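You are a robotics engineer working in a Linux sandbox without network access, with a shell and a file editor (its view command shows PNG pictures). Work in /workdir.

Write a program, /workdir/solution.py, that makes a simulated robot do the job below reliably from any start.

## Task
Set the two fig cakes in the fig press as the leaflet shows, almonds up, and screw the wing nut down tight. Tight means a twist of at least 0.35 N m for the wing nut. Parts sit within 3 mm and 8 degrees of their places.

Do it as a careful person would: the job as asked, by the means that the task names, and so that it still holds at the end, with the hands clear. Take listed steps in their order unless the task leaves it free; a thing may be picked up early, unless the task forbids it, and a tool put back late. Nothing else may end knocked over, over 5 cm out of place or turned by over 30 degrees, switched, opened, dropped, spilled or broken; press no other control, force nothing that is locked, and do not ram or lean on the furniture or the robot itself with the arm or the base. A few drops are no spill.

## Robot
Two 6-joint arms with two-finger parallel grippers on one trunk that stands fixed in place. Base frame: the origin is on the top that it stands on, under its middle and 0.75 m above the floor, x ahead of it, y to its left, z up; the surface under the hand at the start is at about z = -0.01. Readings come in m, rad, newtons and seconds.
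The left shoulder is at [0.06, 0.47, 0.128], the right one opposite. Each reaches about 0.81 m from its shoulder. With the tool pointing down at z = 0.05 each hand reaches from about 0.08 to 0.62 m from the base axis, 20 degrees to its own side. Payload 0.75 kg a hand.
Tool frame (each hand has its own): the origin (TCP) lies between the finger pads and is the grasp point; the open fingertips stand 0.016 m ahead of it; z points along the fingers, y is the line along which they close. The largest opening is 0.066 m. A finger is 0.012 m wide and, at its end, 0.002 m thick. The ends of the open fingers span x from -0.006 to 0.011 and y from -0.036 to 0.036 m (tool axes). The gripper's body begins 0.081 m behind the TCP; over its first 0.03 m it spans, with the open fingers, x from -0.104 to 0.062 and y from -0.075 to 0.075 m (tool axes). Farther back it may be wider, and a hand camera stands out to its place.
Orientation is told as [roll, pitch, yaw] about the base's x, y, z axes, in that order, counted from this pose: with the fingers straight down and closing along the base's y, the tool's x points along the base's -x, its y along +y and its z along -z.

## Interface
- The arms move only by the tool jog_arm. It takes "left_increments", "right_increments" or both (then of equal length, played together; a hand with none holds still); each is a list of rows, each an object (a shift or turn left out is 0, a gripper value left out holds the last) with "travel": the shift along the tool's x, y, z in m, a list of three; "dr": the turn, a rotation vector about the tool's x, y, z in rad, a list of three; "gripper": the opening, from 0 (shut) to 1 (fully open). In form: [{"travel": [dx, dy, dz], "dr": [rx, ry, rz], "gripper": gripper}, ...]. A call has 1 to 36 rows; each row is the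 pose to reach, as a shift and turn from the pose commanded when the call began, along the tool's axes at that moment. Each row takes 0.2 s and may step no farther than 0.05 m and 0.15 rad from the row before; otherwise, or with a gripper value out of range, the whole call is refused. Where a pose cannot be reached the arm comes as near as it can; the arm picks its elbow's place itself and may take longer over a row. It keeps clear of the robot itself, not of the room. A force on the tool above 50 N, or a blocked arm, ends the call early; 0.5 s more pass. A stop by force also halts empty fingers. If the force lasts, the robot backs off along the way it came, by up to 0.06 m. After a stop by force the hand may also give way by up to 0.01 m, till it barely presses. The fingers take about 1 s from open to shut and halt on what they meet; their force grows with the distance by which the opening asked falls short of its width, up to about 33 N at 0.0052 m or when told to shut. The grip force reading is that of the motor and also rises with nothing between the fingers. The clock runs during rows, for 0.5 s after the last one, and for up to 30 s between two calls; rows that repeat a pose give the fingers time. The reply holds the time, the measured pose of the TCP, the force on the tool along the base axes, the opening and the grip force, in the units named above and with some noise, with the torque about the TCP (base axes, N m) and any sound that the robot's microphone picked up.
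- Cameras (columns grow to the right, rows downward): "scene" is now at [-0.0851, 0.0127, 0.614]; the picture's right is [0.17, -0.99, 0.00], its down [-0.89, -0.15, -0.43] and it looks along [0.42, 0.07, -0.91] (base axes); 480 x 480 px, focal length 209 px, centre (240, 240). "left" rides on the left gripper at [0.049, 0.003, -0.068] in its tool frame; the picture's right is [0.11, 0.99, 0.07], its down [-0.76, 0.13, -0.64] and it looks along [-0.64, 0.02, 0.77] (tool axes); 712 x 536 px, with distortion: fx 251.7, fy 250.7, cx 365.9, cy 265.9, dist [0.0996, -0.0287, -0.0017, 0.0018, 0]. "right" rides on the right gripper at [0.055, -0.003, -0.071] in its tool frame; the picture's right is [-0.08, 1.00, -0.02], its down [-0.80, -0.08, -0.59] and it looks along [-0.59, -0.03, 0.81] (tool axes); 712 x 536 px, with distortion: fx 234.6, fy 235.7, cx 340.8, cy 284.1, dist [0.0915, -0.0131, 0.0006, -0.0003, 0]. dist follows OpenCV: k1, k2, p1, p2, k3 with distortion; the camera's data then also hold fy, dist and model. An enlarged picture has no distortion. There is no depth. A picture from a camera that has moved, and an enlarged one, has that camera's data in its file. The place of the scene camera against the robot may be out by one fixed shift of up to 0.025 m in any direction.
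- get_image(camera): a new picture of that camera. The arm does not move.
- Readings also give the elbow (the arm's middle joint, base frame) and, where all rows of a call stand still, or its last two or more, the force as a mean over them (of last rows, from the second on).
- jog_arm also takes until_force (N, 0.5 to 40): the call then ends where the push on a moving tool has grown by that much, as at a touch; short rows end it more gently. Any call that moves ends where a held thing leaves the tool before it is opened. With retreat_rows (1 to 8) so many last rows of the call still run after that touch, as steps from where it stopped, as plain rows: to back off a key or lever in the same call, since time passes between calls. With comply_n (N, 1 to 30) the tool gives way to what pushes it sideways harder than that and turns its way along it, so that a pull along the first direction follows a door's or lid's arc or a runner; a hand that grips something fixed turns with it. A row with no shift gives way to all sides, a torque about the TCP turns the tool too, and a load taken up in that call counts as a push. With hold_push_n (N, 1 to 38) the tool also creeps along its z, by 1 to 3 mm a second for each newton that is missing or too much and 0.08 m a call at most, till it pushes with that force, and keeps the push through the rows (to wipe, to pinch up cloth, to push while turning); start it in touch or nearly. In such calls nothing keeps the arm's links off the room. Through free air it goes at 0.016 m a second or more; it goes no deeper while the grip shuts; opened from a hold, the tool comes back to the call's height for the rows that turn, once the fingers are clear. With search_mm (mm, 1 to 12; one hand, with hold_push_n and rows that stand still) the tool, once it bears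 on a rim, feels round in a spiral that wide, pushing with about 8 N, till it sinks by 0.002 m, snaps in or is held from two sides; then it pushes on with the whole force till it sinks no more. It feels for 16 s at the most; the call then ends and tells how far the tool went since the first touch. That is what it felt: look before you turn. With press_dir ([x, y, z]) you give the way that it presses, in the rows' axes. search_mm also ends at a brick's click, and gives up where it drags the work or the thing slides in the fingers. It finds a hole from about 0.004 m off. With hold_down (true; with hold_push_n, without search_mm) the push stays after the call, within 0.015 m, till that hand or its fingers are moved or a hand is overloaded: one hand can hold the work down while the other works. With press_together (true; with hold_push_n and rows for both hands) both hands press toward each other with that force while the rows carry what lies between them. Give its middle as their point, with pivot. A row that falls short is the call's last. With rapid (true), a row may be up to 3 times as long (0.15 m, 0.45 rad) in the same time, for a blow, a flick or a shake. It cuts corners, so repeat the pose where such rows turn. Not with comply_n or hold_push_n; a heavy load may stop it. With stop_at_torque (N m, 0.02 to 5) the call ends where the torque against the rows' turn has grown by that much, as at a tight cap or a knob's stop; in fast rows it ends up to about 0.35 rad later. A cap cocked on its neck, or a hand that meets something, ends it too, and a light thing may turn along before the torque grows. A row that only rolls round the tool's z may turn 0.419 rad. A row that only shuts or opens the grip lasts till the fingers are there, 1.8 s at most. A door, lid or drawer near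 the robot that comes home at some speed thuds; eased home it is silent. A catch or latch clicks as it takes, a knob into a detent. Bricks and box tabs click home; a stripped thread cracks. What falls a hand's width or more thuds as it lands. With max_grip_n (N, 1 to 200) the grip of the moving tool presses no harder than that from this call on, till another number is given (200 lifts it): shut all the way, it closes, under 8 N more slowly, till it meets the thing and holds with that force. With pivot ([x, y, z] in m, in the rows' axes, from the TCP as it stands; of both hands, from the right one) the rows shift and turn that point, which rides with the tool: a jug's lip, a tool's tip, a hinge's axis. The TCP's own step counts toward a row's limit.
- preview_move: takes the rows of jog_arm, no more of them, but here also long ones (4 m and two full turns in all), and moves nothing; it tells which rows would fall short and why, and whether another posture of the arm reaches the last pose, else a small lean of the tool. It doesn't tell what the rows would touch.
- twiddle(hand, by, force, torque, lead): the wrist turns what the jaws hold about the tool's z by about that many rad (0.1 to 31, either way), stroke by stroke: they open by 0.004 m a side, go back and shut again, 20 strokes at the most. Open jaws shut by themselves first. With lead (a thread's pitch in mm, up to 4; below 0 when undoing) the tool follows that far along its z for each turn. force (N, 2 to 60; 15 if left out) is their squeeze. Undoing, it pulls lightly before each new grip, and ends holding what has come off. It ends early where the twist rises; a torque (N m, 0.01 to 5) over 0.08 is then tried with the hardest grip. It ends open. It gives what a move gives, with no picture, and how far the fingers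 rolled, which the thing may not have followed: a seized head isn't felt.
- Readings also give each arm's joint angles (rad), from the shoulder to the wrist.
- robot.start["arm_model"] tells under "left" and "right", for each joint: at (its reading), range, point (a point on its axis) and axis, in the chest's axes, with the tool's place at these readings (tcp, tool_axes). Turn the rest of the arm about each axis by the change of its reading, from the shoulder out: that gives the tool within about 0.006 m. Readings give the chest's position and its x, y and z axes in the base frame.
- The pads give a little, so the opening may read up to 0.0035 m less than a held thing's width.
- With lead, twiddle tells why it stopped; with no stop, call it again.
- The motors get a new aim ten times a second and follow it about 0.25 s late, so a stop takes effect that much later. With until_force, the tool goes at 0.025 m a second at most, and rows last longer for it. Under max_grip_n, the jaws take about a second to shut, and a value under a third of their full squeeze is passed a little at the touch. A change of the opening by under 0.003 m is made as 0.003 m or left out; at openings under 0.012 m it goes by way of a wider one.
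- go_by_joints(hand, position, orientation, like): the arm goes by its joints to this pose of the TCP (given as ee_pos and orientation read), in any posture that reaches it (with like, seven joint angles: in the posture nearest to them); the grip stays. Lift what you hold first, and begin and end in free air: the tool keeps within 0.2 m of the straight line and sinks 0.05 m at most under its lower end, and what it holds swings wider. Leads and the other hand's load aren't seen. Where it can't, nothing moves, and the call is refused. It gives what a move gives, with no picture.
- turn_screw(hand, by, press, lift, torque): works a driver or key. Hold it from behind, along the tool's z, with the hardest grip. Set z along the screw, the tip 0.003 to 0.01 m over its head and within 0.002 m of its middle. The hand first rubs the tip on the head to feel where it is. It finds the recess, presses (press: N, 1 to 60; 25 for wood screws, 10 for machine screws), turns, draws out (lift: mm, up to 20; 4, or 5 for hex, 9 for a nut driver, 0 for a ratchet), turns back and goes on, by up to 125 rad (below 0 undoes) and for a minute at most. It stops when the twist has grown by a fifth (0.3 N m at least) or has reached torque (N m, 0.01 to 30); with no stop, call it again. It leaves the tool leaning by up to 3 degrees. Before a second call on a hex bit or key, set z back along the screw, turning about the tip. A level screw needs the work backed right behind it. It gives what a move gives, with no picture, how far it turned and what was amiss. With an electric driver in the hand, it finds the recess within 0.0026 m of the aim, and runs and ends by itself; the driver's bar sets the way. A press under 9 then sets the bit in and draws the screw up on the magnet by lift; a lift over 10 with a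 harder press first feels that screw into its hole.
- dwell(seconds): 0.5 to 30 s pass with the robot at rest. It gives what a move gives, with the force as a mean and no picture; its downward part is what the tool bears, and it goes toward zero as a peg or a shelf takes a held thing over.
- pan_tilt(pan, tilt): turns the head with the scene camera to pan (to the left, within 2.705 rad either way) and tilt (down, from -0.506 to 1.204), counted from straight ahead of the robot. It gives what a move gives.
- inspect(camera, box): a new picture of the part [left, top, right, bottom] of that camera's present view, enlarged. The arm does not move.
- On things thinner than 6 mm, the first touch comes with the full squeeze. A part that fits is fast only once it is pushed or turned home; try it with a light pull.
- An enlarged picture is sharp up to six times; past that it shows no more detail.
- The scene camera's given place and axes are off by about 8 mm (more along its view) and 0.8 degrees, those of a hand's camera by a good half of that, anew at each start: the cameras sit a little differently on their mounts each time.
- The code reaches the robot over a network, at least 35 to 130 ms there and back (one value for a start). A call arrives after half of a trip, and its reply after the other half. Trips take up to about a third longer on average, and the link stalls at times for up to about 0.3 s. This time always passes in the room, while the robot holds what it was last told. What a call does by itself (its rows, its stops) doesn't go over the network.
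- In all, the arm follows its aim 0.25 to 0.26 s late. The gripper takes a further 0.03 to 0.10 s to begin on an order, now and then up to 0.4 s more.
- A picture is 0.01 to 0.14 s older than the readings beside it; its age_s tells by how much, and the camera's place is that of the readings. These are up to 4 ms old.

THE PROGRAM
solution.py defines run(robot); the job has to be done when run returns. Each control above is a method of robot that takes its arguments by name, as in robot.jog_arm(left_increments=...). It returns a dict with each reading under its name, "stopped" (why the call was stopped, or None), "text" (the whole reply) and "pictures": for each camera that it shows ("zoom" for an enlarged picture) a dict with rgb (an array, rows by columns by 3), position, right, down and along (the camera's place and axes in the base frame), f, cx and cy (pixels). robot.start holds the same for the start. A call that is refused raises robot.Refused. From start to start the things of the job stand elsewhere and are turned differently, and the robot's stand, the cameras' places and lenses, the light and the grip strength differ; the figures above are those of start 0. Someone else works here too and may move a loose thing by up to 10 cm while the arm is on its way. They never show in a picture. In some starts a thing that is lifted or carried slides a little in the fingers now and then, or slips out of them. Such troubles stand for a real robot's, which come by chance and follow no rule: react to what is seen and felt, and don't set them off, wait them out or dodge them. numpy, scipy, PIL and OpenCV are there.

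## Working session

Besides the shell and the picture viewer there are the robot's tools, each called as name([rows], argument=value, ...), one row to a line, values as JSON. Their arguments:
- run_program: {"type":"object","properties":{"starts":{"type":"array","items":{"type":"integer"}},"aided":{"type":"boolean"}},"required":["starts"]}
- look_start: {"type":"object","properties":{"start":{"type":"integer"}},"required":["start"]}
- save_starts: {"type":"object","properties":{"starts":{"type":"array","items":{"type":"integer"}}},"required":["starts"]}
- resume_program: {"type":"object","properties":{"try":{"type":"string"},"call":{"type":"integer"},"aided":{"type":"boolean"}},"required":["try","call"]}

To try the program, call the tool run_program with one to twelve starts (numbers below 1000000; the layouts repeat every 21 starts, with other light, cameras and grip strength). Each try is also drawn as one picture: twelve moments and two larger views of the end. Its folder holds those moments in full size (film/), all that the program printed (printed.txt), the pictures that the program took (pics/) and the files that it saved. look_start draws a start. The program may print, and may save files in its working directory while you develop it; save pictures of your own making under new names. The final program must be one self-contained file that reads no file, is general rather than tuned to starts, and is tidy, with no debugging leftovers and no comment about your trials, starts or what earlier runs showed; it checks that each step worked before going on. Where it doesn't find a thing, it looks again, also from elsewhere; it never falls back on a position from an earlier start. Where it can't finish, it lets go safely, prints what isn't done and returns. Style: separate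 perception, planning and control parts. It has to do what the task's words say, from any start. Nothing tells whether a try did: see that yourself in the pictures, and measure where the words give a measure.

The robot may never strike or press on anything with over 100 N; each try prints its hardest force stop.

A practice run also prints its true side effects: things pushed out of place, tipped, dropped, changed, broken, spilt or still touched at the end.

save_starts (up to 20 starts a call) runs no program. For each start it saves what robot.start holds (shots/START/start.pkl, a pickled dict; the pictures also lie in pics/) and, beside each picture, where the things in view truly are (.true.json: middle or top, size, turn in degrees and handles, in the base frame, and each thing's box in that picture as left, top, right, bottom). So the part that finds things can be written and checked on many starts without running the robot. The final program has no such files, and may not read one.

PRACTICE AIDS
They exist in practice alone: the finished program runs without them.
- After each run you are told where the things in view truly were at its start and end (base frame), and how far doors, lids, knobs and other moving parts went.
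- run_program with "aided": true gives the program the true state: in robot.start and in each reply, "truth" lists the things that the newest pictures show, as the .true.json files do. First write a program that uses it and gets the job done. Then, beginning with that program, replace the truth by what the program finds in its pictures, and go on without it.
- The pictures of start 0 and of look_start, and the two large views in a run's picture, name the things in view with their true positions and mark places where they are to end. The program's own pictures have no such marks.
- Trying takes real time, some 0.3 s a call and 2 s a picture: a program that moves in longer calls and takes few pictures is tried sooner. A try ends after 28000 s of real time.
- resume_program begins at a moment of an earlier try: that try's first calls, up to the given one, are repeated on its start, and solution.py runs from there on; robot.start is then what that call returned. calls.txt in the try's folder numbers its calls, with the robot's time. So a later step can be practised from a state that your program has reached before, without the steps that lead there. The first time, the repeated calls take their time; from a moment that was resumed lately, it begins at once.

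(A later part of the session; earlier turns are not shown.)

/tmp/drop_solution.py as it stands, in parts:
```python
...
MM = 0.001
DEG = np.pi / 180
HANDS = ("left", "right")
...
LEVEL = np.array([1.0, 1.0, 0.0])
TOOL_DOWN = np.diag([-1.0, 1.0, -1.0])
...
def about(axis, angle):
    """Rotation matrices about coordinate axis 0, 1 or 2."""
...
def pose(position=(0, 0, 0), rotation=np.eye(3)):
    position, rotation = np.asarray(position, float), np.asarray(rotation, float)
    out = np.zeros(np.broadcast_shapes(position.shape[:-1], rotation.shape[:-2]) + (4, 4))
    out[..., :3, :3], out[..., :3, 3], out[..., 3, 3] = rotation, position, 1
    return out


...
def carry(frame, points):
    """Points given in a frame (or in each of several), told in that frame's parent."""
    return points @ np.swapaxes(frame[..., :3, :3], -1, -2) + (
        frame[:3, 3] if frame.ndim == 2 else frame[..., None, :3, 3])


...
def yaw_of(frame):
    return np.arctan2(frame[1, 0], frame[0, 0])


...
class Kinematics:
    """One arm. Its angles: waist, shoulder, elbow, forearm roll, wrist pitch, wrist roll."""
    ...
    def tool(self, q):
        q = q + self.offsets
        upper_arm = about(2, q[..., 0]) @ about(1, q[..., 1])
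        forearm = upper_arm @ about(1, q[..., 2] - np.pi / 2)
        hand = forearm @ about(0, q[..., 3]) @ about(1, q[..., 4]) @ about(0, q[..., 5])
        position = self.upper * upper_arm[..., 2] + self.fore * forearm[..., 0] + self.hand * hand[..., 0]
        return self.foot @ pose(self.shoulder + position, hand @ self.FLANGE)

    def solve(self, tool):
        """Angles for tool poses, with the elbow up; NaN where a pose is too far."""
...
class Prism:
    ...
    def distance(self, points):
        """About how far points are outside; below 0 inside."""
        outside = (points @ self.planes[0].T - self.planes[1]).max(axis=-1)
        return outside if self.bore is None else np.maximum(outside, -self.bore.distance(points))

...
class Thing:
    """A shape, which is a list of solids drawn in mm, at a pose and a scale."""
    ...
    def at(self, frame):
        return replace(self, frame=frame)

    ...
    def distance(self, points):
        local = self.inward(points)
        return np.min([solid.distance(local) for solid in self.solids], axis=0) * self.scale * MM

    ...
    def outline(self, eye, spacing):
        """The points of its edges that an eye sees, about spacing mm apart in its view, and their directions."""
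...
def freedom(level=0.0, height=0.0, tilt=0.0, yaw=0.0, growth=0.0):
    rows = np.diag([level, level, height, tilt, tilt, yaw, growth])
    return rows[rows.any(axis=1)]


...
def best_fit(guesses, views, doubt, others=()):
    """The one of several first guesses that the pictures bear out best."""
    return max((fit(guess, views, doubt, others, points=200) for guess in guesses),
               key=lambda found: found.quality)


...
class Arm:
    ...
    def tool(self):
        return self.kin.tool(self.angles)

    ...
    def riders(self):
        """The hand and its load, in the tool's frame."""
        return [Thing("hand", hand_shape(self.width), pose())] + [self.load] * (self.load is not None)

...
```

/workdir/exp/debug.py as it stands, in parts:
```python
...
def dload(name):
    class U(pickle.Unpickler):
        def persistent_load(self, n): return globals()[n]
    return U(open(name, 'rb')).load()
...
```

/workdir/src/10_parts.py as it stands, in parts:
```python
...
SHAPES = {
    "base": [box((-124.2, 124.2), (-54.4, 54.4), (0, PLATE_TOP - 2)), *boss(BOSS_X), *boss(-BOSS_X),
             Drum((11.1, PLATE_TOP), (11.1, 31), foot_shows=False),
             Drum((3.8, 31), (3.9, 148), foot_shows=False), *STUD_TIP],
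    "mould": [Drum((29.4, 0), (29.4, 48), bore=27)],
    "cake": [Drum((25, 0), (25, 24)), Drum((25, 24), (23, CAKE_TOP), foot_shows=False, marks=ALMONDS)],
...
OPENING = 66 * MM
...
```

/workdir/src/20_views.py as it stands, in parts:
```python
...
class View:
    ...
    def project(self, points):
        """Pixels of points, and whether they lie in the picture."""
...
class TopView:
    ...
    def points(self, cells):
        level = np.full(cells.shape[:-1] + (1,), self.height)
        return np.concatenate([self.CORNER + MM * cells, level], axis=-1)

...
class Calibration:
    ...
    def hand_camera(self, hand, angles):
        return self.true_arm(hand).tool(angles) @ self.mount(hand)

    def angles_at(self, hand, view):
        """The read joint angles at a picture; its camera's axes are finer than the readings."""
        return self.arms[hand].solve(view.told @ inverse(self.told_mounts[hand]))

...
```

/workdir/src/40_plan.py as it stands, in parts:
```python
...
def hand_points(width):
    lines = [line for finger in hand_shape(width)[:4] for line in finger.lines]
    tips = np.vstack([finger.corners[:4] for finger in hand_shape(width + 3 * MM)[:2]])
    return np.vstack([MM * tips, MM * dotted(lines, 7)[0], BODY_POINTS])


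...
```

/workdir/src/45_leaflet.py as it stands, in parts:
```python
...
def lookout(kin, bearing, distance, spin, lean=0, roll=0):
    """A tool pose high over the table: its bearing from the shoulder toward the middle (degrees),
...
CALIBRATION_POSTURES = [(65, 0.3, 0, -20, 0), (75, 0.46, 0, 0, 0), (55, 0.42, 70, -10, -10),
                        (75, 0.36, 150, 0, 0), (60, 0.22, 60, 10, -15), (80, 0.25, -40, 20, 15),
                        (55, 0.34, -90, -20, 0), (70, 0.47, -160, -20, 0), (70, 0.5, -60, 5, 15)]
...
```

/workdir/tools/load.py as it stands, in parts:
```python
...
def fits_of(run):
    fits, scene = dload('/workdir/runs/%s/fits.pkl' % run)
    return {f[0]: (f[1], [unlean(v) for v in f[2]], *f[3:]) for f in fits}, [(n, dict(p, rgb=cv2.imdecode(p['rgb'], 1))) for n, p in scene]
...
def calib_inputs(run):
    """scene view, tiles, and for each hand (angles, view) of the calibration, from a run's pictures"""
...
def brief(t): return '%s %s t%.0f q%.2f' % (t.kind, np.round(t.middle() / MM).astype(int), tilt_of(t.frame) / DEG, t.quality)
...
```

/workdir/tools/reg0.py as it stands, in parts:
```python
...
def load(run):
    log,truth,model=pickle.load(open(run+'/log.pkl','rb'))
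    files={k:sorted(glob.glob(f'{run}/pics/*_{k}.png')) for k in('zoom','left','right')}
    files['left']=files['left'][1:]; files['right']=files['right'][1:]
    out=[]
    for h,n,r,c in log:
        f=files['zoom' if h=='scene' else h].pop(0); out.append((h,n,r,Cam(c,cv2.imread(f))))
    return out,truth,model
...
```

```bash
cd /workdir && grep -n -E "DROP|TRUTH|TROUBLE|recover ->|next_move|=====|!!|Setback" runs/036_start142/out.txt | awk '/spring 0/{p=1} p' | cut -c1-260 | head -60
```

```text
200: 652  fill ======== spring 0  t=926 cpu=95
201: 652   next_move -> left cost 1.3 lean -10 w 18.7 to [339.5  88.1 114.1]
203: 659   next_move -> left cost 1.3 lean -10 w 18.7 to [339.5  88.1 114.1]
211: 680    DROP spring at [393.4  98.  176.3]
212: 681    !! jog_arm {'heard': 'thud', 'text': 'heard: thud'}
213: 684    TRUTH [([0.398, 0.097, 0.038], -84.0, 0)]
214: 685    TRUTH [([0.398, 0.097, 0.038], -84.0, 0)]
215: 685    TROUBLE the spring slipped out of the left hand 
216:Setback: the spring slipped out of the left hand.
218: 703  recover -> scale 1.076 table -8.6 spring [355 105  36] t4 q0.33, washer [377 389  14] t0 q0.67, nut [344 309  13] t0 q0.63, base [340  88  82] t0 q0.57
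219: 703  fill ======== spring 0  t=996 cpu=109
220: 703    TROUBLE there is no way to move the spring 
224: 710   TROUBLE the spring is not where it was expected 
225:Setback: the spring is not where it was expected.
227: 728  recover -> scale 1.076 table -8.6 spring [350  55  36] t0 q0.35, washer [377 389  14] t0 q0.67, nut [344 309  13] t0 q0.63, base [340  88  82] t0 q0.57
228: 728  fill ======== spring 0  t=1059 cpu=122
229: 728    TROUBLE there is no way to move the spring 
233: 735   TROUBLE the spring is not where it was expected 
234:Setback: the spring is not where it was expected.
236: 753  recover -> scale 1.076 table -8.6 spring [415 235   8] t6 q0.36, washer [377 389  14] t0 q0.67, nut [344 309  13] t0 q0.63, base [340  88  82] t0 q0.57
237: 753  fill ======== spring 0  t=1115 cpu=135
238: 753   next_move -> left cost 3.9 lean 20 w 18.7 to [340.1  88.3 114.1]
242: 760   TROUBLE the spring is not where it was expected 
243:Setback: the spring is not where it was expected.
245: 778  recover -> scale 1.076 table -8.6 spring [361 125  36] t3 q0.30, washer [377 389  14] t0 q0.67, nut [344 309  13] t0 q0.63, base [340  88  82] t0 q0.57
246: 778  fill ======== spring 0  t=1162 cpu=146
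247: 778    TROUBLE there is no way to move the spring 
250: 785   TROUBLE the spring is not where it was expected 
251:Setback: the spring is not where it was expected.
253: 803  recover -> scale 1.076 table -8.6 spring [345 -37  36] t3 q0.34, washer [377 389  14] t0 q0.67, nut [344 309  13] t0 q0.63, base [340  88  82] t0 q0.57
254: 803  fill ======== spring 0  t=1220 cpu=158
255: 803   next_move -> right cost 4.3 lean -35 w 18.7 to [340.2  88.3 114.1]
258: 810   TROUBLE the spring is not where it was expected 
259:Setback: the spring is not where it was expected.
261: 828  recover -> scale 1.076 table -8.6 spring [337  55  35] t1 q0.30, washer [377 389  14] t0 q0.67, nut [344 309  13] t0 q0.63, base [340  88  82] t0 q0.57
262: 828  fill ======== spring 0  t=1300 cpu=182
263: 828    TROUBLE there is no way to move the spring 
267: 835   TROUBLE the spring is not where it was expected 
268:Setback: the spring is not where it was expected.
270: 853  recover -> scale 1.076 table -8.6 spring [428 -12   1] t89 q0.28, washer [377 389  14] t0 q0.67, nut [344 309  13] t0 q0.63, base [340  88  82] t0 q0.57
271: 853  fill ======== spring 0  t=1344 cpu=193
272: 853   next_move -> right cost 7.2 lean -50 w 18.7 to [340.1  88.2 114.1]
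275: 860   TROUBLE the spring is not where it was expected 
276:Setback: the spring is not where it was expected.
278: 878  recover -> scale 1.076 table -8.6 spring [375 129  36] t1 q0.31, washer [377 389  14] t0 q0.67, nut [344 309  13] t0 q0.63, base [340  88  82] t0 q0.57
279: 878  fill ======== spring 0  t=1429 cpu=222
280: 878   next_move -> left cost 6.3 lean -30 w 18.7 to [340.2  88.2 114.1]
283: 886   TROUBLE the spring is not where it was expected 
284:Setback: the spring is not where it was expected.
286: 905  recover -> scale 1.076 table -8.6 spring [374 200  36] t3 q0.35, washer [377 389  14] t0 q0.67, nut [344 309  13] t0 q0.63, base [340  88  82] t0 q0.57
287: 905  fill ======== spring 0  t=1476 cpu=232
288: 905   next_move -> left cost 2.8 lean -20 w 18.7 to [340.1  88.3 114.1]
291: 912   TROUBLE the spring is not where it was expected 
292:Setback: the spring is not where it was expected.
294: 930  recover -> scale 1.076 table -8.6 spring [330 202  36] t2 q0.31, washer [377 389  14] t0 q0.67, nut [344 309  13] t0 q0.63, base [340  88  82] t0 q0.57
295: 930  fill ======== spring 0  t=1511 cpu=242
296: 930   next_move -> left cost 4.0 lean -20 w 18.7 to [340.2  88.3 114.1]
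299: 937   TROUBLE the spring is not where it was expected 
300:Setback: the spring is not where it was expected.
305: 962    TROUBLE the spring is not where it was expected 
```

```bash
cd /workdir && for s in 82 70; do echo == $s; grep -E "DROP |TRUTH|TROUBLE|recover ->|next_move|!!" runs/036_start$s/out.txt | awk '/DROP spring/{p=1} p' | cut -c1-150 | head -42; done; echo; for s in 217 67 98 131 135 139 146; do echo == $s; grep -E "DROP |Setback" runs/036_start$s/out.txt | cut -c1-100; done
```

```text
== 82
 656    DROP spring at [263.1 -40.5 155.4]
 657    !! jog_arm {'heard': 'thud', 'text': 'heard: thud'}
 660    TRUTH [([0.266, -0.039, 0.033], -15.0, 0)]
 661    TRUTH [([0.266, -0.039, 0.033], -15.0, 0)]
 661    TROUBLE the spring slipped out of the right hand 
 688  recover -> scale 0.989 table -9.5 spring [265 -39  33] t1 q0.56, washer [ 220 -203   12] t0 q0.73, nut [ 206 -272   10] t0 q0.62, base [260  57 
 688   next_move -> right cost 4.7 lean -20 w 17.2 to [260.4  56.7 103.9]
 695   next_move -> right cost 4.7 lean -20 w 17.2 to [260.4  56.7 103.9]
 721    !! jog_arm {'stopped': 'stopped in row 7 (right hand): the held thing left the tool; the commanded pose is now the measured one'}
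 721    TROUBLE the spring slipped out of the right hand 
 748  recover -> scale 0.989 table -9.5 spring [235 -87   7] t7 q0.35, washer [ 220 -203   12] t0 q0.73, nut [ 206 -272   10] t0 q0.62, base [260  57 
 748   next_move -> right cost 2.6 lean -20 w 17.2 to [260.5  56.6 103.9]
 755   TROUBLE the spring is not where it was expected 
 782  recover -> scale 0.989 table -9.5 spring [286  21  31] t12 q0.29, washer [ 220 -203   12] t0 q0.73, nut [ 206 -272   10] t0 q0.62, base [260  57
 782    TROUBLE there is no way to move the spring 
 789   TROUBLE the spring is not where it was expected 
 816  recover -> scale 0.989 table -9.5 spring [233 -83   1] t81 q0.34, washer [ 220 -203   12] t0 q0.73, nut [ 206 -272   10] t0 q0.62, base [260  57
 816   next_move -> right cost 9.9 lean 110 w 17.2 to [120.    0.   -6.5]
 824   TROUBLE the spring does not lie as it seemed to 
 852  recover -> scale 0.989 table -9.5 spring [347 -34  24] t96 q0.36, washer [ 220 -203   12] t0 q0.73, nut [ 206 -272   10] t0 q0.62, base [260  57
 852   next_move -> right cost 9.6 lean -70 w 17.2 to [120.    0.   -6.5]
 859   TROUBLE the spring is not where it was expected 
 886  recover -> scale 0.989 table -9.5 spring [332 -34  31] t6 q0.48, washer [ 220 -203   12] t0 q0.73, nut [ 206 -272   10] t0 q0.62, base [260  57 
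 886   next_move -> right cost 2.8 lean 20 w 17.2 to [260.5  56.9 103.9]
 893   TROUBLE the spring is not where it was expected 
 920  recover -> scale 0.989 table -9.5 spring [412 233  15] t6 q0.28, washer [ 220 -203   12] t0 q0.73, nut [ 206 -272   10] t0 q0.62, base [260  57 
 920   next_move -> left cost 1.1 lean -10 w 17.2 to [260.5  56.9 103.9]
 927   TROUBLE the spring is not where it was expected 
 961    TROUBLE the spring is not where it was expected 
 961    TROUBLE the spring is not seen in its place 
 973  recover -> scale 0.989 table -9.5 spring [-50  53   6] t2 q0.47, washer [ 220 -203   12] t0 q0.73, nut [ 206 -272   10] t0 q0.62, base [260  57 
 973   next_move -> left cost 36.9 lean 35 w 17.2 to [260.4  56.9 103.9]
 980   TROUBLE the spring is not where it was expected 
1022    TROUBLE the spring is not seen in its place 
1034  recover -> scale 0.989 table -9.5 spring [ 237 -170   13] t0 q0.29, washer [ 220 -203   12] t0 q0.73, nut [ 206 -272   10] t0 q0.62, base [260  
1034   next_move -> right cost 2.5 lean -20 w 17.2 to [260.5  56.8 103.9]
1043   TROUBLE the spring is not where it was expected 
1070  recover -> scale 0.989 table -9.5 spring [333 -34  31] t6 q0.51, washer [ 220 -203   12] t0 q0.73, nut [ 206 -272   10] t0 q0.62, base [260  57 
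1070   next_move -> right cost 2.8 lean 20 w 17.2 to [260.4  56.9 103.9]
1077   TROUBLE the spring is not where it was expected 
1111    TROUBLE the spring is not seen in its place 
1123  recover -> scale 0.989 table -9.5 spring [265  24  30] t1 q0.28, washer [ 220 -203   12] t0 q0.73, nut [ 206 -272   10] t0 q0.62, base [260  57 
== 70
 612    DROP spring at [257.4 109.2 138.2]
 613    !! jog_arm {'heard': 'thud', 'text': 'heard: thud'}
 616    TRUTH [([0.259, 0.113, 0.012], 76.0, 0)]
 617    TRUTH [([0.259, 0.113, 0.012], 76.0, 0)]
 617    TROUBLE the spring slipped out of the left hand 
 643  recover -> scale 1.039 table -3.8 spring [256 110  13] t6 q0.65, washer [353 254  18] t0 q0.65, nut [342 329  17] t0 q0.57, base [178  81  83] t
 643   next_move -> left cost 2.8 lean -20 w 18.1 to [178.1  81.  114.5]
 650   next_move -> left cost 2.3 lean 10 w 18.1 to [178.1  81.  114.5]
 721   next_move -> left cost 0.8 lean 0 w 27.0 to [178.1  81.  145.6]
 728   next_move -> left cost 0.8 lean 0 w 27.0 to [178.1  81.  145.6]
 794   next_move -> left cost 1.0 lean 0 w 20.8 to [178.1  81.  158.4]
 801   next_move -> left cost 1.0 lean 0 w 20.8 to [178.1  81.  158.4]
 826    DROP nut at [304.1 239.9  89.3]
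 830    TRUTH [([0.249, 0.235, 0.006], -88.0, 96)]
 831    TRUTH [([0.249, 0.235, 0.006], -88.0, 96)]
 831    TROUBLE the nut slipped out of the left hand 
 857  recover -> scale 1.039 table -3.8 nut [245 233   6] t95 q0.53, base [178  81  83] t0 q0.59
 857    TROUBLE there is no way to move the nut 
 864    TROUBLE there is no way to move the nut 
 890  recover -> scale 1.039 table -3.8 nut [245 233   6] t95 q0.55, base [178  81  83] t0 q0.59
 890    TROUBLE there is no way to move the nut 
 897    TROUBLE there is no way to move the nut 
 923  recover -> scale 1.039 table -3.8 nut [170  79  38] t170 q0.37, base [178  81  83] t0 q0.59
 923    TROUBLE there is no way to move the nut 
 930   TROUBLE the nut is not where it was expected 
 963    TROUBLE the nut is not where it was expected 
 963    TROUBLE the nut is not where it was expected 
 975  recover -> scale 1.039 table -3.8 nut [250 231  13] t27 q0.30, base [178  81  83] t0 q0.59
 975   next_move -> left cost 5.0 lean 30 w 20.8 to [228.  264.   -3.8]
 983   TROUBLE the nut is not where it was expected 
1016    TROUBLE the nut is not where it was expected 
1016    TROUBLE the nut is not where it was expected 
1028  recover -> scale 1.039 table -3.8 nut [229 220   7] t88 q0.34, base [178  81  83] t0 q0.59
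1028   next_move -> left cost 16.0 lean -65 w 56.1 to [276.    0.   -0.1]
1036   TROUBLE the nut is not where it was expected 
1062  recover -> scale 1.039 table -3.8 nut [197 193  40] t26 q0.29, base [178  81  83] t0 q0.59
1062    TROUBLE there is no way to move the nut 
1069   TROUBLE the nut is not where it was expected 
1102    TROUBLE the nut is not where it was expected 
1102    TROUBLE the nut is not where it was expected 
1114  recover -> scale 1.039 table -3.8 nut [244 230  12] t62 q0.32, base [178  81  83] t0 q0.59
1114    TROUBLE there is no way to move the nut 

== 217
 604    DROP spring at [336.9 169.9  80.2]
Setback: the spring slipped out of the left hand.
 731    DROP washer at [232.7  60.4 179.4]
Setback: the washer slipped out of the left hand.
== 67
 110    DROP mould at [248.6 274.6  89.2]
Setback: the mould slipped out of the left hand.
 701    DROP spring at [371.3 325.4  70.2]
Setback: the spring slipped out of the left hand.
Setback: the spring is not where it was expected.
== 98
 113    DROP mould at [197.7 257.7  83.6]
Setback: the mould slipped out of the left hand.
 666    DROP spring at [265.2 -10.2 125.2]
Setback: the spring slipped out of the left hand.
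== 131
Setback: the bar slipped out of the right hand.
 648    DROP spring at [172.4  64.7 190.1]
Setback: the spring slipped out of the right hand.
Setback: the spring is not where it was expected.
== 135
 114    DROP mould at [214.7 222.6  91.9]
Setback: the mould slipped out of the left hand.
 769    DROP spring at [442.8 205.7  70. ]
Setback: the spring slipped out of the left hand.
== 139
 658    DROP spring at [277.9  31.2 160.9]
Setback: the spring slipped out of the left hand.
 860   DROP nut at [132.3  -0.3  36.2]
Setback: the nut slipped out of the right hand.
== 146
 666    DROP spring at [209.  123.3 174.6]
Setback: the spring slipped out of the right hand.
 939   DROP nut at [ 218.  -195.4   63.9]
Setback: the nut slipped out of the right hand.
```

```bash
cd /workdir && grep -n -E "TROUBLE|recover ->|prepare ->|=====|!!|aim_at_seat" runs/036_start142/out.txt | cut -c1-420 | head -22; ls runs/036_start142/film runs/031_start48/film; ls runs/036_start142/pics | head -12; grep -E "TROUBLE|!!|recover ->" runs/031_start48/out.txt | head -5 | cut -c1-200; grep -E "DROP |TRUTH|TROUBLE|recover ->|!!" runs/036_start142/out.txt | tail -14 | cut -c1-170
```

```text
3:  80  prepare -> scale 1.076 table -8.6 leaflet [563 312 137] t0 q0.85, crock [ 477 -442   66] t0 q0.39, fig board [ 142 -201   -3] t0 q0.54, peg board [375 388   4] t0 q0.62, bar [430 -97   1] t0 q0.83, mould [281 -86  19] t0 q0.60, mould [154 352  18] t0 q0.54, cake [ 124 -246   18] t0 q0.70, cake [ 149 -142   18] t0 q0.67, follower [241 312  16] t0 q0.54, follower [ 279 -205   16] t0 q0.53, nut [344 309  13] t0 
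4:  80  fill ======== mould 70  t=289 cpu=47
18: 118    TROUBLE the base is not where it was expected 
21: 136  recover -> scale 1.076 table -8.6 spring [416 422  15] t0 q0.51, washer [377 389  14] t0 q0.67, nut [344 309  13] t0 q0.63, follower [ 279 -205   16] t0 q0.53, follower [241 312  16] t0 q0.54, cake [ 149 -142   18] t0 q0.67, cake [ 124 -246   18] t0 q0.70, mould [281 -86  19] t0 q0.60, bar [430 -97   1] t0 q0.83, base [340  88  82] t0 q0.57
22: 136  fill ======== mould 70  t=365 cpu=52
24: 142   aim_at_seat -> [345.2 163.5  21.5]
33: 176  fill ======== mould -70  t=407 cpu=53
47: 213   aim_at_seat -> [333.3  13.1  21.6]
56: 244  fill ======== cake 70  t=488 cpu=57
73: 280   aim_at_seat -> [345.5 164.1  28.1]
85: 311  fill ======== cake -70  t=564 cpu=62
101: 345   aim_at_seat -> [333.5  13.2  28.4]
113: 376  fill ======== follower 70  t=640 cpu=67
128: 413   aim_at_seat -> [345.3 164.   58.1]
138: 446  fill ======== follower -70  t=712 cpu=71
152: 483   aim_at_seat -> [333.5  13.2  58.5]
162: 519  fill ======== bar 0  t=781 cpu=75
191: 604   aim_at_seat -> [338.6  88.4  95.6]
200: 652  fill ======== spring 0  t=926 cpu=95
212: 681    !! jog_arm {'heard': 'thud', 'text': 'heard: thud'}
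215: 685    TROUBLE the spring slipped out of the left hand 
218: 703  recover -> scale 1.076 table -8.6 spring [355 105  36] t4 q0.33, washer [377 389  14] t0 q0.67, nut [344 309  13] t0 q0.63, base [340  88  82] t0 q0.57
runs/031_start48/film:
00_0s.png
01_35s.png
02_89s.png
03_156s.png
04_221s.png
05_341s.png
06_477s.png
07_736s.png
08_862s.png
09_1014s.png
10_1248s.png
11_1387s.png

runs/036_start142/film:
00_0s.png
01_36s.png
02_90s.png
03_157s.png
04_244s.png
05_337s.png
06_518s.png
07_715s.png
08_851s.png
09_1019s.png
10_1258s.png
11_1364s.png
000_left.json
000_left.png
000_right.json
000_right.png
000_scene.json
000_scene.png
006_scene.json
006_scene.png
007_zoom.json
007_zoom.png
008_zoom.json
008_zoom.png
 811   !! jog_arm {'stopped': 'stopped in row 10 (right hand): the held thing left the tool; the commanded pose is now the measured one'}
 811   TROUBLE the nut slipped out of the right hand 
 829  recover -> scale 1.010 table -7.3 leaflet [538 467 130] t0 q0.48, fig board [273 421  -2] t0 q0.43, peg board [  92 -161   -3] t0 q0.53, pegs [  89 -128    9] t0 q0.00, nut [123 -64  11] t0 q0.6
1034    !! jog_arm {'stopped': 'stopped in row 21 (left hand): the torque grew by the amount asked; the commanded pose is now the measured one'}
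1109    !! jog_arm {'stopped': 'stopped in row 3 (left hand): the torque grew by the amount asked; the commanded pose is now the measured one'}
1085    DROP washer at [418.1 239.7 107.6]
1086    !! jog_arm {'heard': 'thud', 'text': 'heard: thud'}
1089    TRUTH [([0.423, 0.237, -0.006], 39.0, 0)]
1090    TRUTH [([0.423, 0.237, -0.006], 39.0, 0)]
1090    TROUBLE the washer slipped out of the left hand 
1108  recover -> scale 1.076 table -8.6 washer [418 239  -5] t3 q0.69, nut [344 309  13] t0 q0.63, base [340  88  82] t0 q0.57
1108    TROUBLE there is no way to move the washer 
1115    TROUBLE there is no way to move the washer 
1133  recover -> scale 1.076 table -8.6 washer [418 239  -5] t2 q0.66, nut [344 309  13] t0 q0.63, base [340  88  82] t0 q0.57
1133    TROUBLE there is no way to move the washer 
1140    TROUBLE there is no way to move the washer 
1158  recover -> scale 1.076 table -8.6 washer [418 239  -5] t2 q0.67, nut [344 309  13] t0 q0.63, base [340  88  82] t0 q0.57
1158    TROUBLE there is no way to move the washer 
1165    TROUBLE there is no way to move the washer 
```

View /workdir/runs/036_start142/film.png

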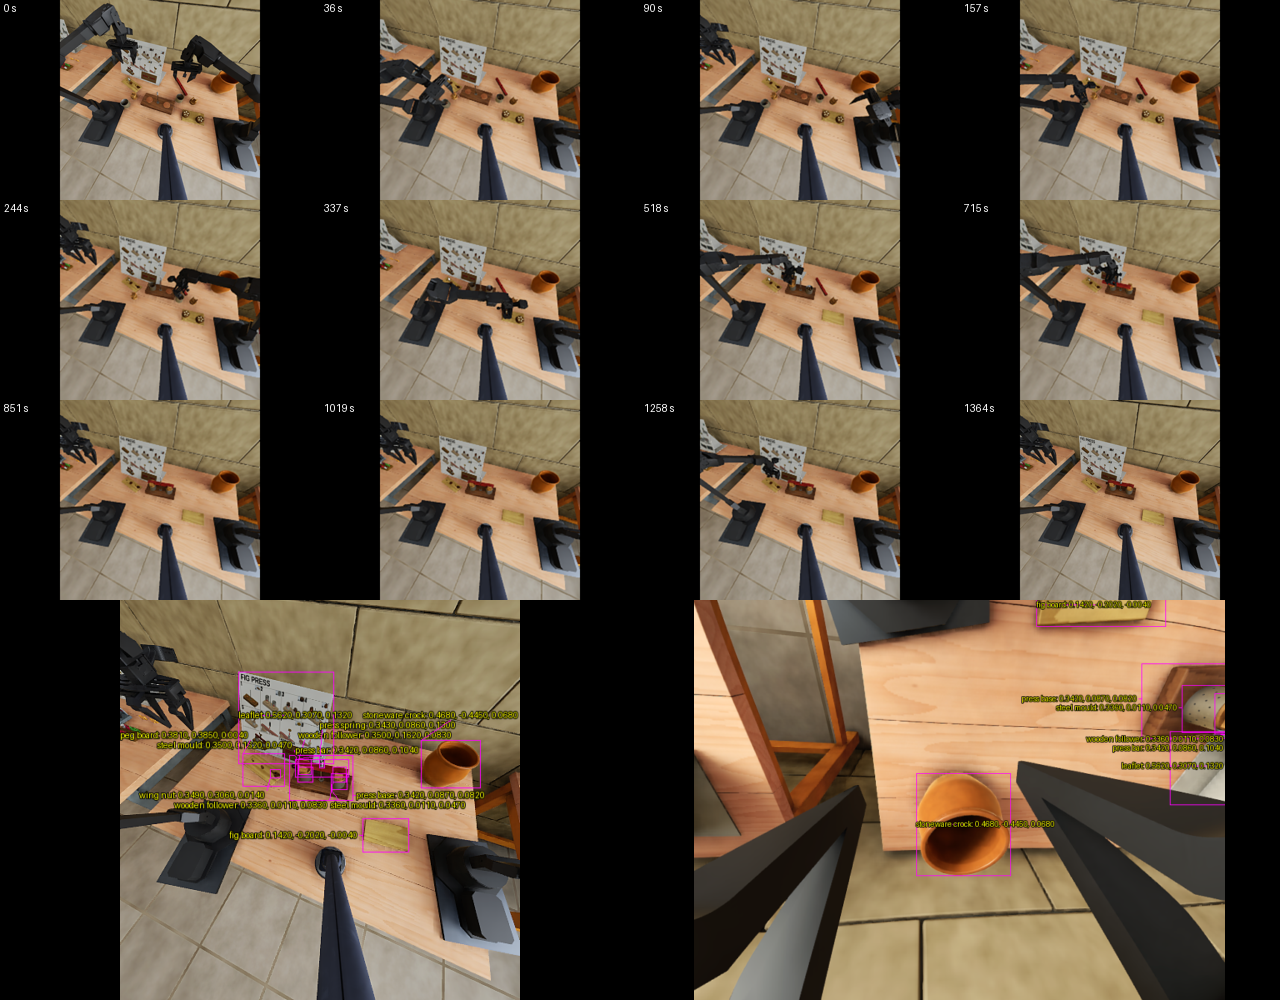

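```bash
cd /workdir && export OMP_NUM_THREADS=1 && grep -m1 "prepare ->" runs/036_start142/out.txt | cut -c420-; head -2 runs/036_start142/out.txt | cut -c1-200; cat > /tmp/b1.py <<'E'
exec(open('/workdir/tools/load.py').read())
rows=[]
for run in ('036_start142','031_start48'):
    st=pickle.load(open('/workdir/runs/%s/start.pkl'%run,'rb'))
    print(run,[(h,st[h+'_ee_pos']) for h in HANDS])
    F=['pics/000_scene.png',os.path.relpath(sorted(glob.glob('/workdir/runs/%s/pics/00[1-9]_scene.png'%run))[0],'/workdir/runs/'+run)]+['film/'+f for f in sorted(os.listdir('/workdir/runs/%s/film'%run))[1:4]]
    rows.append(np.hstack([cv2.resize(cv2.resize(cv2.imread('/workdir/runs/%s/%s'%(run,f)),(480,480))[110:330,130:350],(330,330),interpolation=cv2.INTER_CUBIC) for f in F]))
    for h in HANDS:
        k=Kinematics(st['arm_model'][h],st['chest position']); Q=[k.solve(pose(k.shoulder*LEVEL+(.18,0,.33),TOOL_DOWN))]+[k.solve(lookout(k,*p)) for p in CALIBRATION_POSTURES]
        P=np.vstack([carry(k.tool(np.linspace(a,b,20)),hand_points(OPENING)).reshape(-1,3) for a,b in zip(Q,Q[1:])])
        print('  ',h,'lowest hand point in calibration %.0f mm'%(P[:,2].min()/MM))
cv2.imwrite('/tmp/ls.png',np.vstack(rows))
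E
python3 /tmp/b1.py
```

```text
0.63, washer [377 389  14] t0 q0.67, spring [416 422  15] t0 q0.51, base [209  89  82] t0 q0.57
   0  DROPS ['spring', np.str_('washer')]
  80   polish -> [201, 130, 122, 127, 87, 72, 173, 213, 135, 234, 101, 206, 186, 141, 111, 245, 275, 129] [ 0.9 -0.1 -0.1 -0.7  2.5  0.2] [ 1.4 -0.1 -0.  -2.4 -1.1  2.3]
036_start142 [('left', [0.3131, 0.2775, 0.3033]), ('right', [0.2822, -0.0596, 0.2448])]
   left lowest hand point in calibration 214 mm
   right lowest hand point in calibration 214 mm
031_start48 [('left', [0.2934, 0.2986, 0.3287]), ('right', [0.3496, -0.0454, 0.2103])]
   left lowest hand point in calibration 214 mm
   right lowest hand point in calibration 214 mm
```

View /tmp/ls.png

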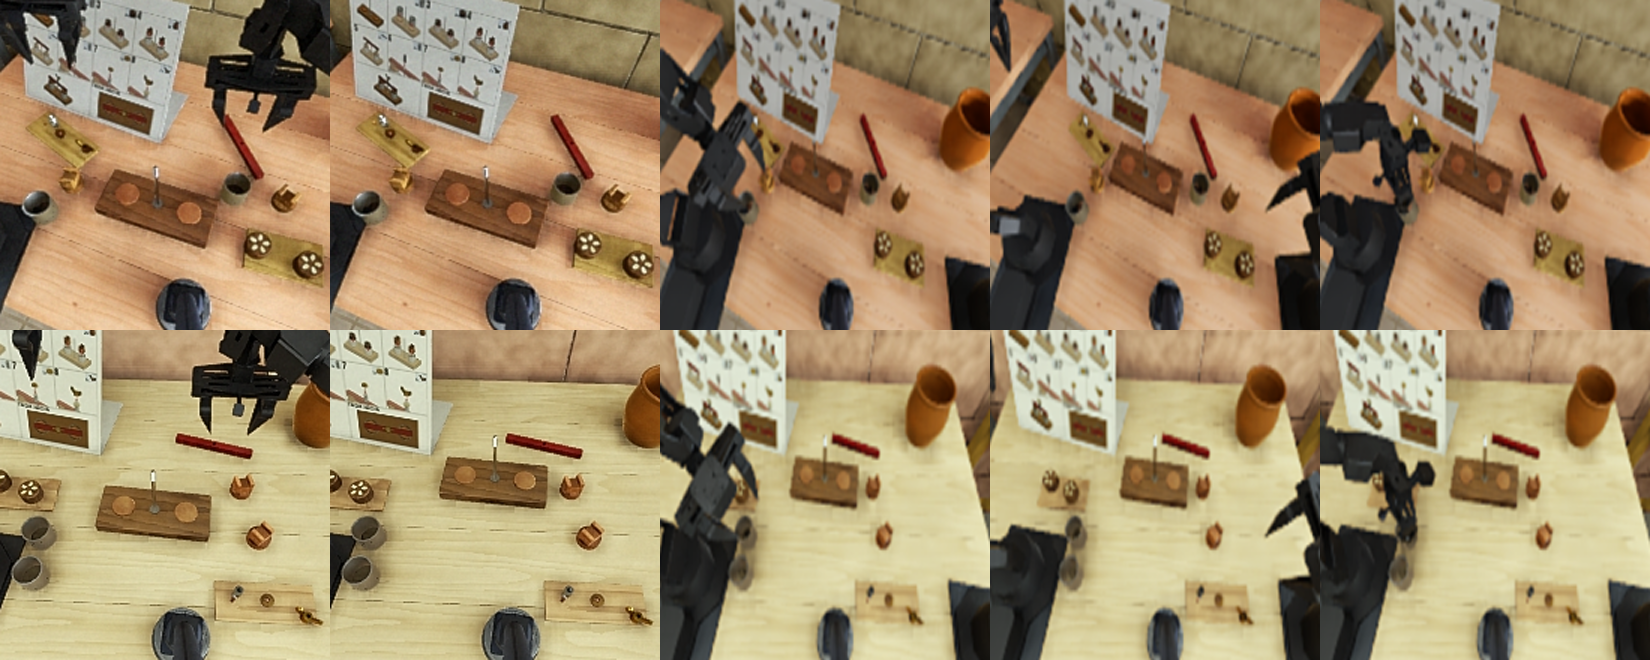

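```bash
cd /workdir && export OMP_NUM_THREADS=1 && cat > /tmp/b2.py <<'E'
exec(open('/workdir/tools/load.py').read())
kin,whole,tiles,shots=calib_inputs('036_start142'); k=kin['left']; ims=[]
prev=k.solve(pose(k.shoulder*LEVEL+(.18,0,.33),TOOL_DOWN)); stud=np.array([.212,.089,.172])
B=[Thing('base',SHAPES['base'],pose((x,y,-.0086),about(2,a*DEG)),1.076) for x,y,a in ((.212,.089,-100),(.342,.087,-95))]
for h,q,v in [s for s in shots if s[0]=='left'][:6]:
    P=carry(k.tool(np.linspace(prev,q,30)),hand_points(OPENING)).reshape(-1,3); prev=q
    print('tool',k.tool(q)[:3,3]/MM,'nearest to stud top on the way %.0f mm'%(np.linalg.norm(P-stud,axis=1).min()/MM))
    im=v.rgb[...,::-1].copy()
    for b,c in zip(B,((0,255,0),(255,0,0))):
        u,s=v.project(b.outline(v.eye,6.)[0])
        for p in u[s]: cv2.circle(im,tuple(int(x) for x in p),1,c,-1)
    ims.append(cv2.resize(im,(534,402)))
cv2.imwrite('/tmp/ls.png',np.vstack([np.hstack(ims[:3]),np.hstack(ims[3:])]))
E
python3 /tmp/b2.py
```

```text
tool [186.5 199.5 240. ] nearest to stud top on the way 109 mm
tool [179.5  26.7 239.7] nearest to stud top on the way 54 mm
tool [302.  125.  240.4] nearest to stud top on the way 58 mm
tool [153.2 120.2 241.3] nearest to stud top on the way 53 mm
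tool [169.9 279.2 241.8] nearest to stud top on the way 62 mm
tool [104.2 224.1 240.9] nearest to stud top on the way 150 mm
```

View /tmp/ls.png

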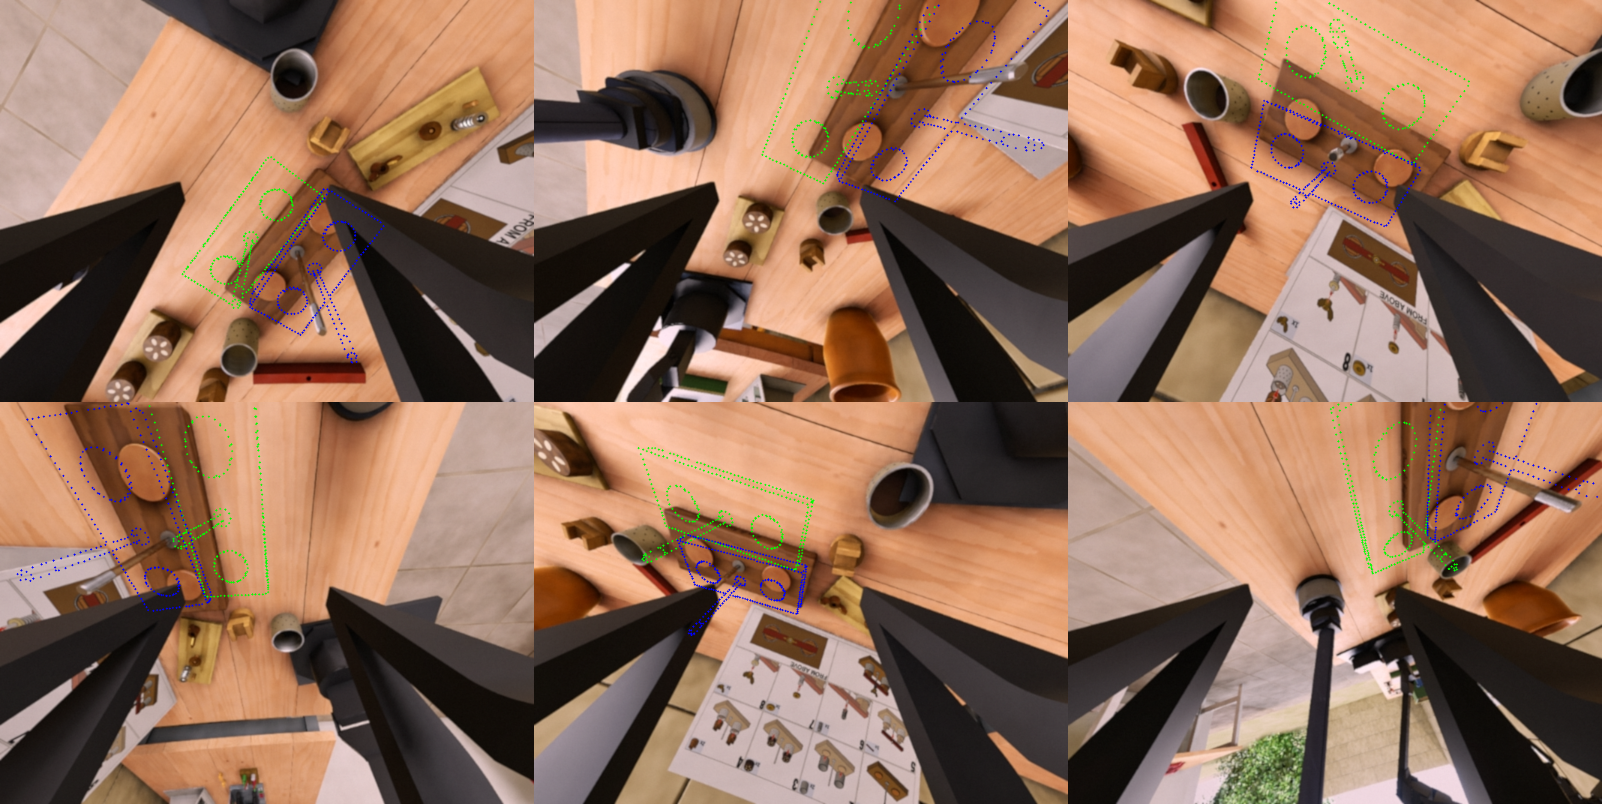

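```bash
cd /workdir && export OMP_NUM_THREADS=1 && sed -n 4,21p runs/036_start142/out.txt | cut -c1-200; cat > /tmp/b3.py <<'E'
exec(open('/workdir/tools/load.py').read())
run='036_start142'; job=dload('/workdir/runs/%s/ck_118.pkl'%run)[0]; c=job.cameras.calibration
kin,whole,tiles,shots=calib_inputs(run)
mid=Thing('base',SHAPES['base'],pose((.295,.10,-.0086),about(2,-103*DEG)),1.076)
for h in HANDS:
    V=[s[2] for s in shots if s[0]==h][:9]
    for v in V: v.frame=c.hand_camera(h,c.angles_at(h,v))
    G=[mid.at(pose(mid.position+(dx,dy,0),about(2,a*DEG))) for dx in (-.01,.01) for dy in(-.02,0,.02) for a in (-110,-103,-96)]
    f=best_fit(G,V[:3] if h=='left' else V[-3:],freedom(level=6*MM,yaw=4*DEG)); print(h,brief(f),yaw_of(f.frame)/DEG)
    if h=='left': there=f
F,_=fits_of(run); n=[k for k in F if F[k][0].kind=='base'][0]; ims=[]
arm=job.arms['left']
for v in F[n][1]:
    tool=v.riders[0].frame; P=carry(tool,arm.points())
    print('tool',tool[:3,3]/MM,'hand and load to the press at its second place: %.0f mm'%(there.distance(P).min()/MM),'to its third %.0f'%(there.at(pose((.340,.088,-.0086),about(2,-95*DEG))).distance(P).min()/MM))
E
python3 /tmp/b3.py
```

```text
  80  fill ======== mould 70  t=289 cpu=47
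  80   next_move -> left cost 0.6 lean 10 w 63.3 to [221.1 163.4  21.9]
  87   fit#1 mould q=0.61 d=[-0.5  0.5 -0.5] r=[ 0.  0. -0.]
  87   next_move -> left cost 0.6 lean 10 w 63.3 to [221.1 163.4  21.9]
  90   fit#2 mould q=0.59 d=[0.2 0.3 0. ] r=[0. 0. 0.]
  90   fit#3 mould q=0.59 d=[0.2 0.3 0. ] r=[0. 0. 0.]
 105   approach ->  | 330:1.4/-3.1/-4 330:2.3/-0.5/5 330:0.8/1.3/6 330:0.9/1.5/4 120:3.1/1.6/0 95:2.2/1.5/4 79:0.4/0.8/5 71:0.2/0.6/5 67:0.5/-0.2/4 63:0.4/-0.1/4 63:0.4/-0.2/4 59:0.6/0.4/4 55:0.8/-0.0
 106   grip -> w=62.6 f=22.8
 110   rise ->  | 41:2.0/-1.6/-7 45:1.4/-1.6/-7 51:0.2/-1.3/-8 58:0.4/-1.2/-8 F=[ 0.2  0.1 -7.8]
 112    fit#4 mould q=0.69 d=[-0.  -0.2  0.4] r=[-0.1 -0.1 -0. ]
 112    fit#5 mould q=0.69 d=[-0.  -0.1  0.4] r=[-0.1 -0.1 -0. ]
 112   see_load -> [(array([ 0.8, -0.2, 20.3]), array([ 10.1,  -0.1, -56.4]), 'w', 62.6)]
 118    fit#6 base q=0.07 d=[ 2.3  0.6 -0.6] r=[ 0.   0.  -0.1]
 118    fit#7 base q=0.07 d=[ 8.4 -2.5  3.8] r=[0.  0.  0.6]
 118    TROUBLE the base is not where it was expected 
Setback: the base is not where it was expected.
 118   recover 
 136  recover -> scale 1.076 table -8.6 spring [416 422  15] t0 q0.51, washer [377 389  14] t0 q0.67, nut [344 309  13] t0 q0.63, follower [ 279 -205   16] t0 q0.53, follower [241 312  16] t0 q0.54, c
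left base [287 122  82] t0 q0.55 -100.1900768185158
right base [287 121  82] t0 q0.38 -100.10622857951734
tool [296.2 111.6  93.6] hand and load to the press at its second place: -3 mm to its third -4
tool [198.7 166.2 145.1] hand and load to the press at its second place: 28 mm to its third 69
```

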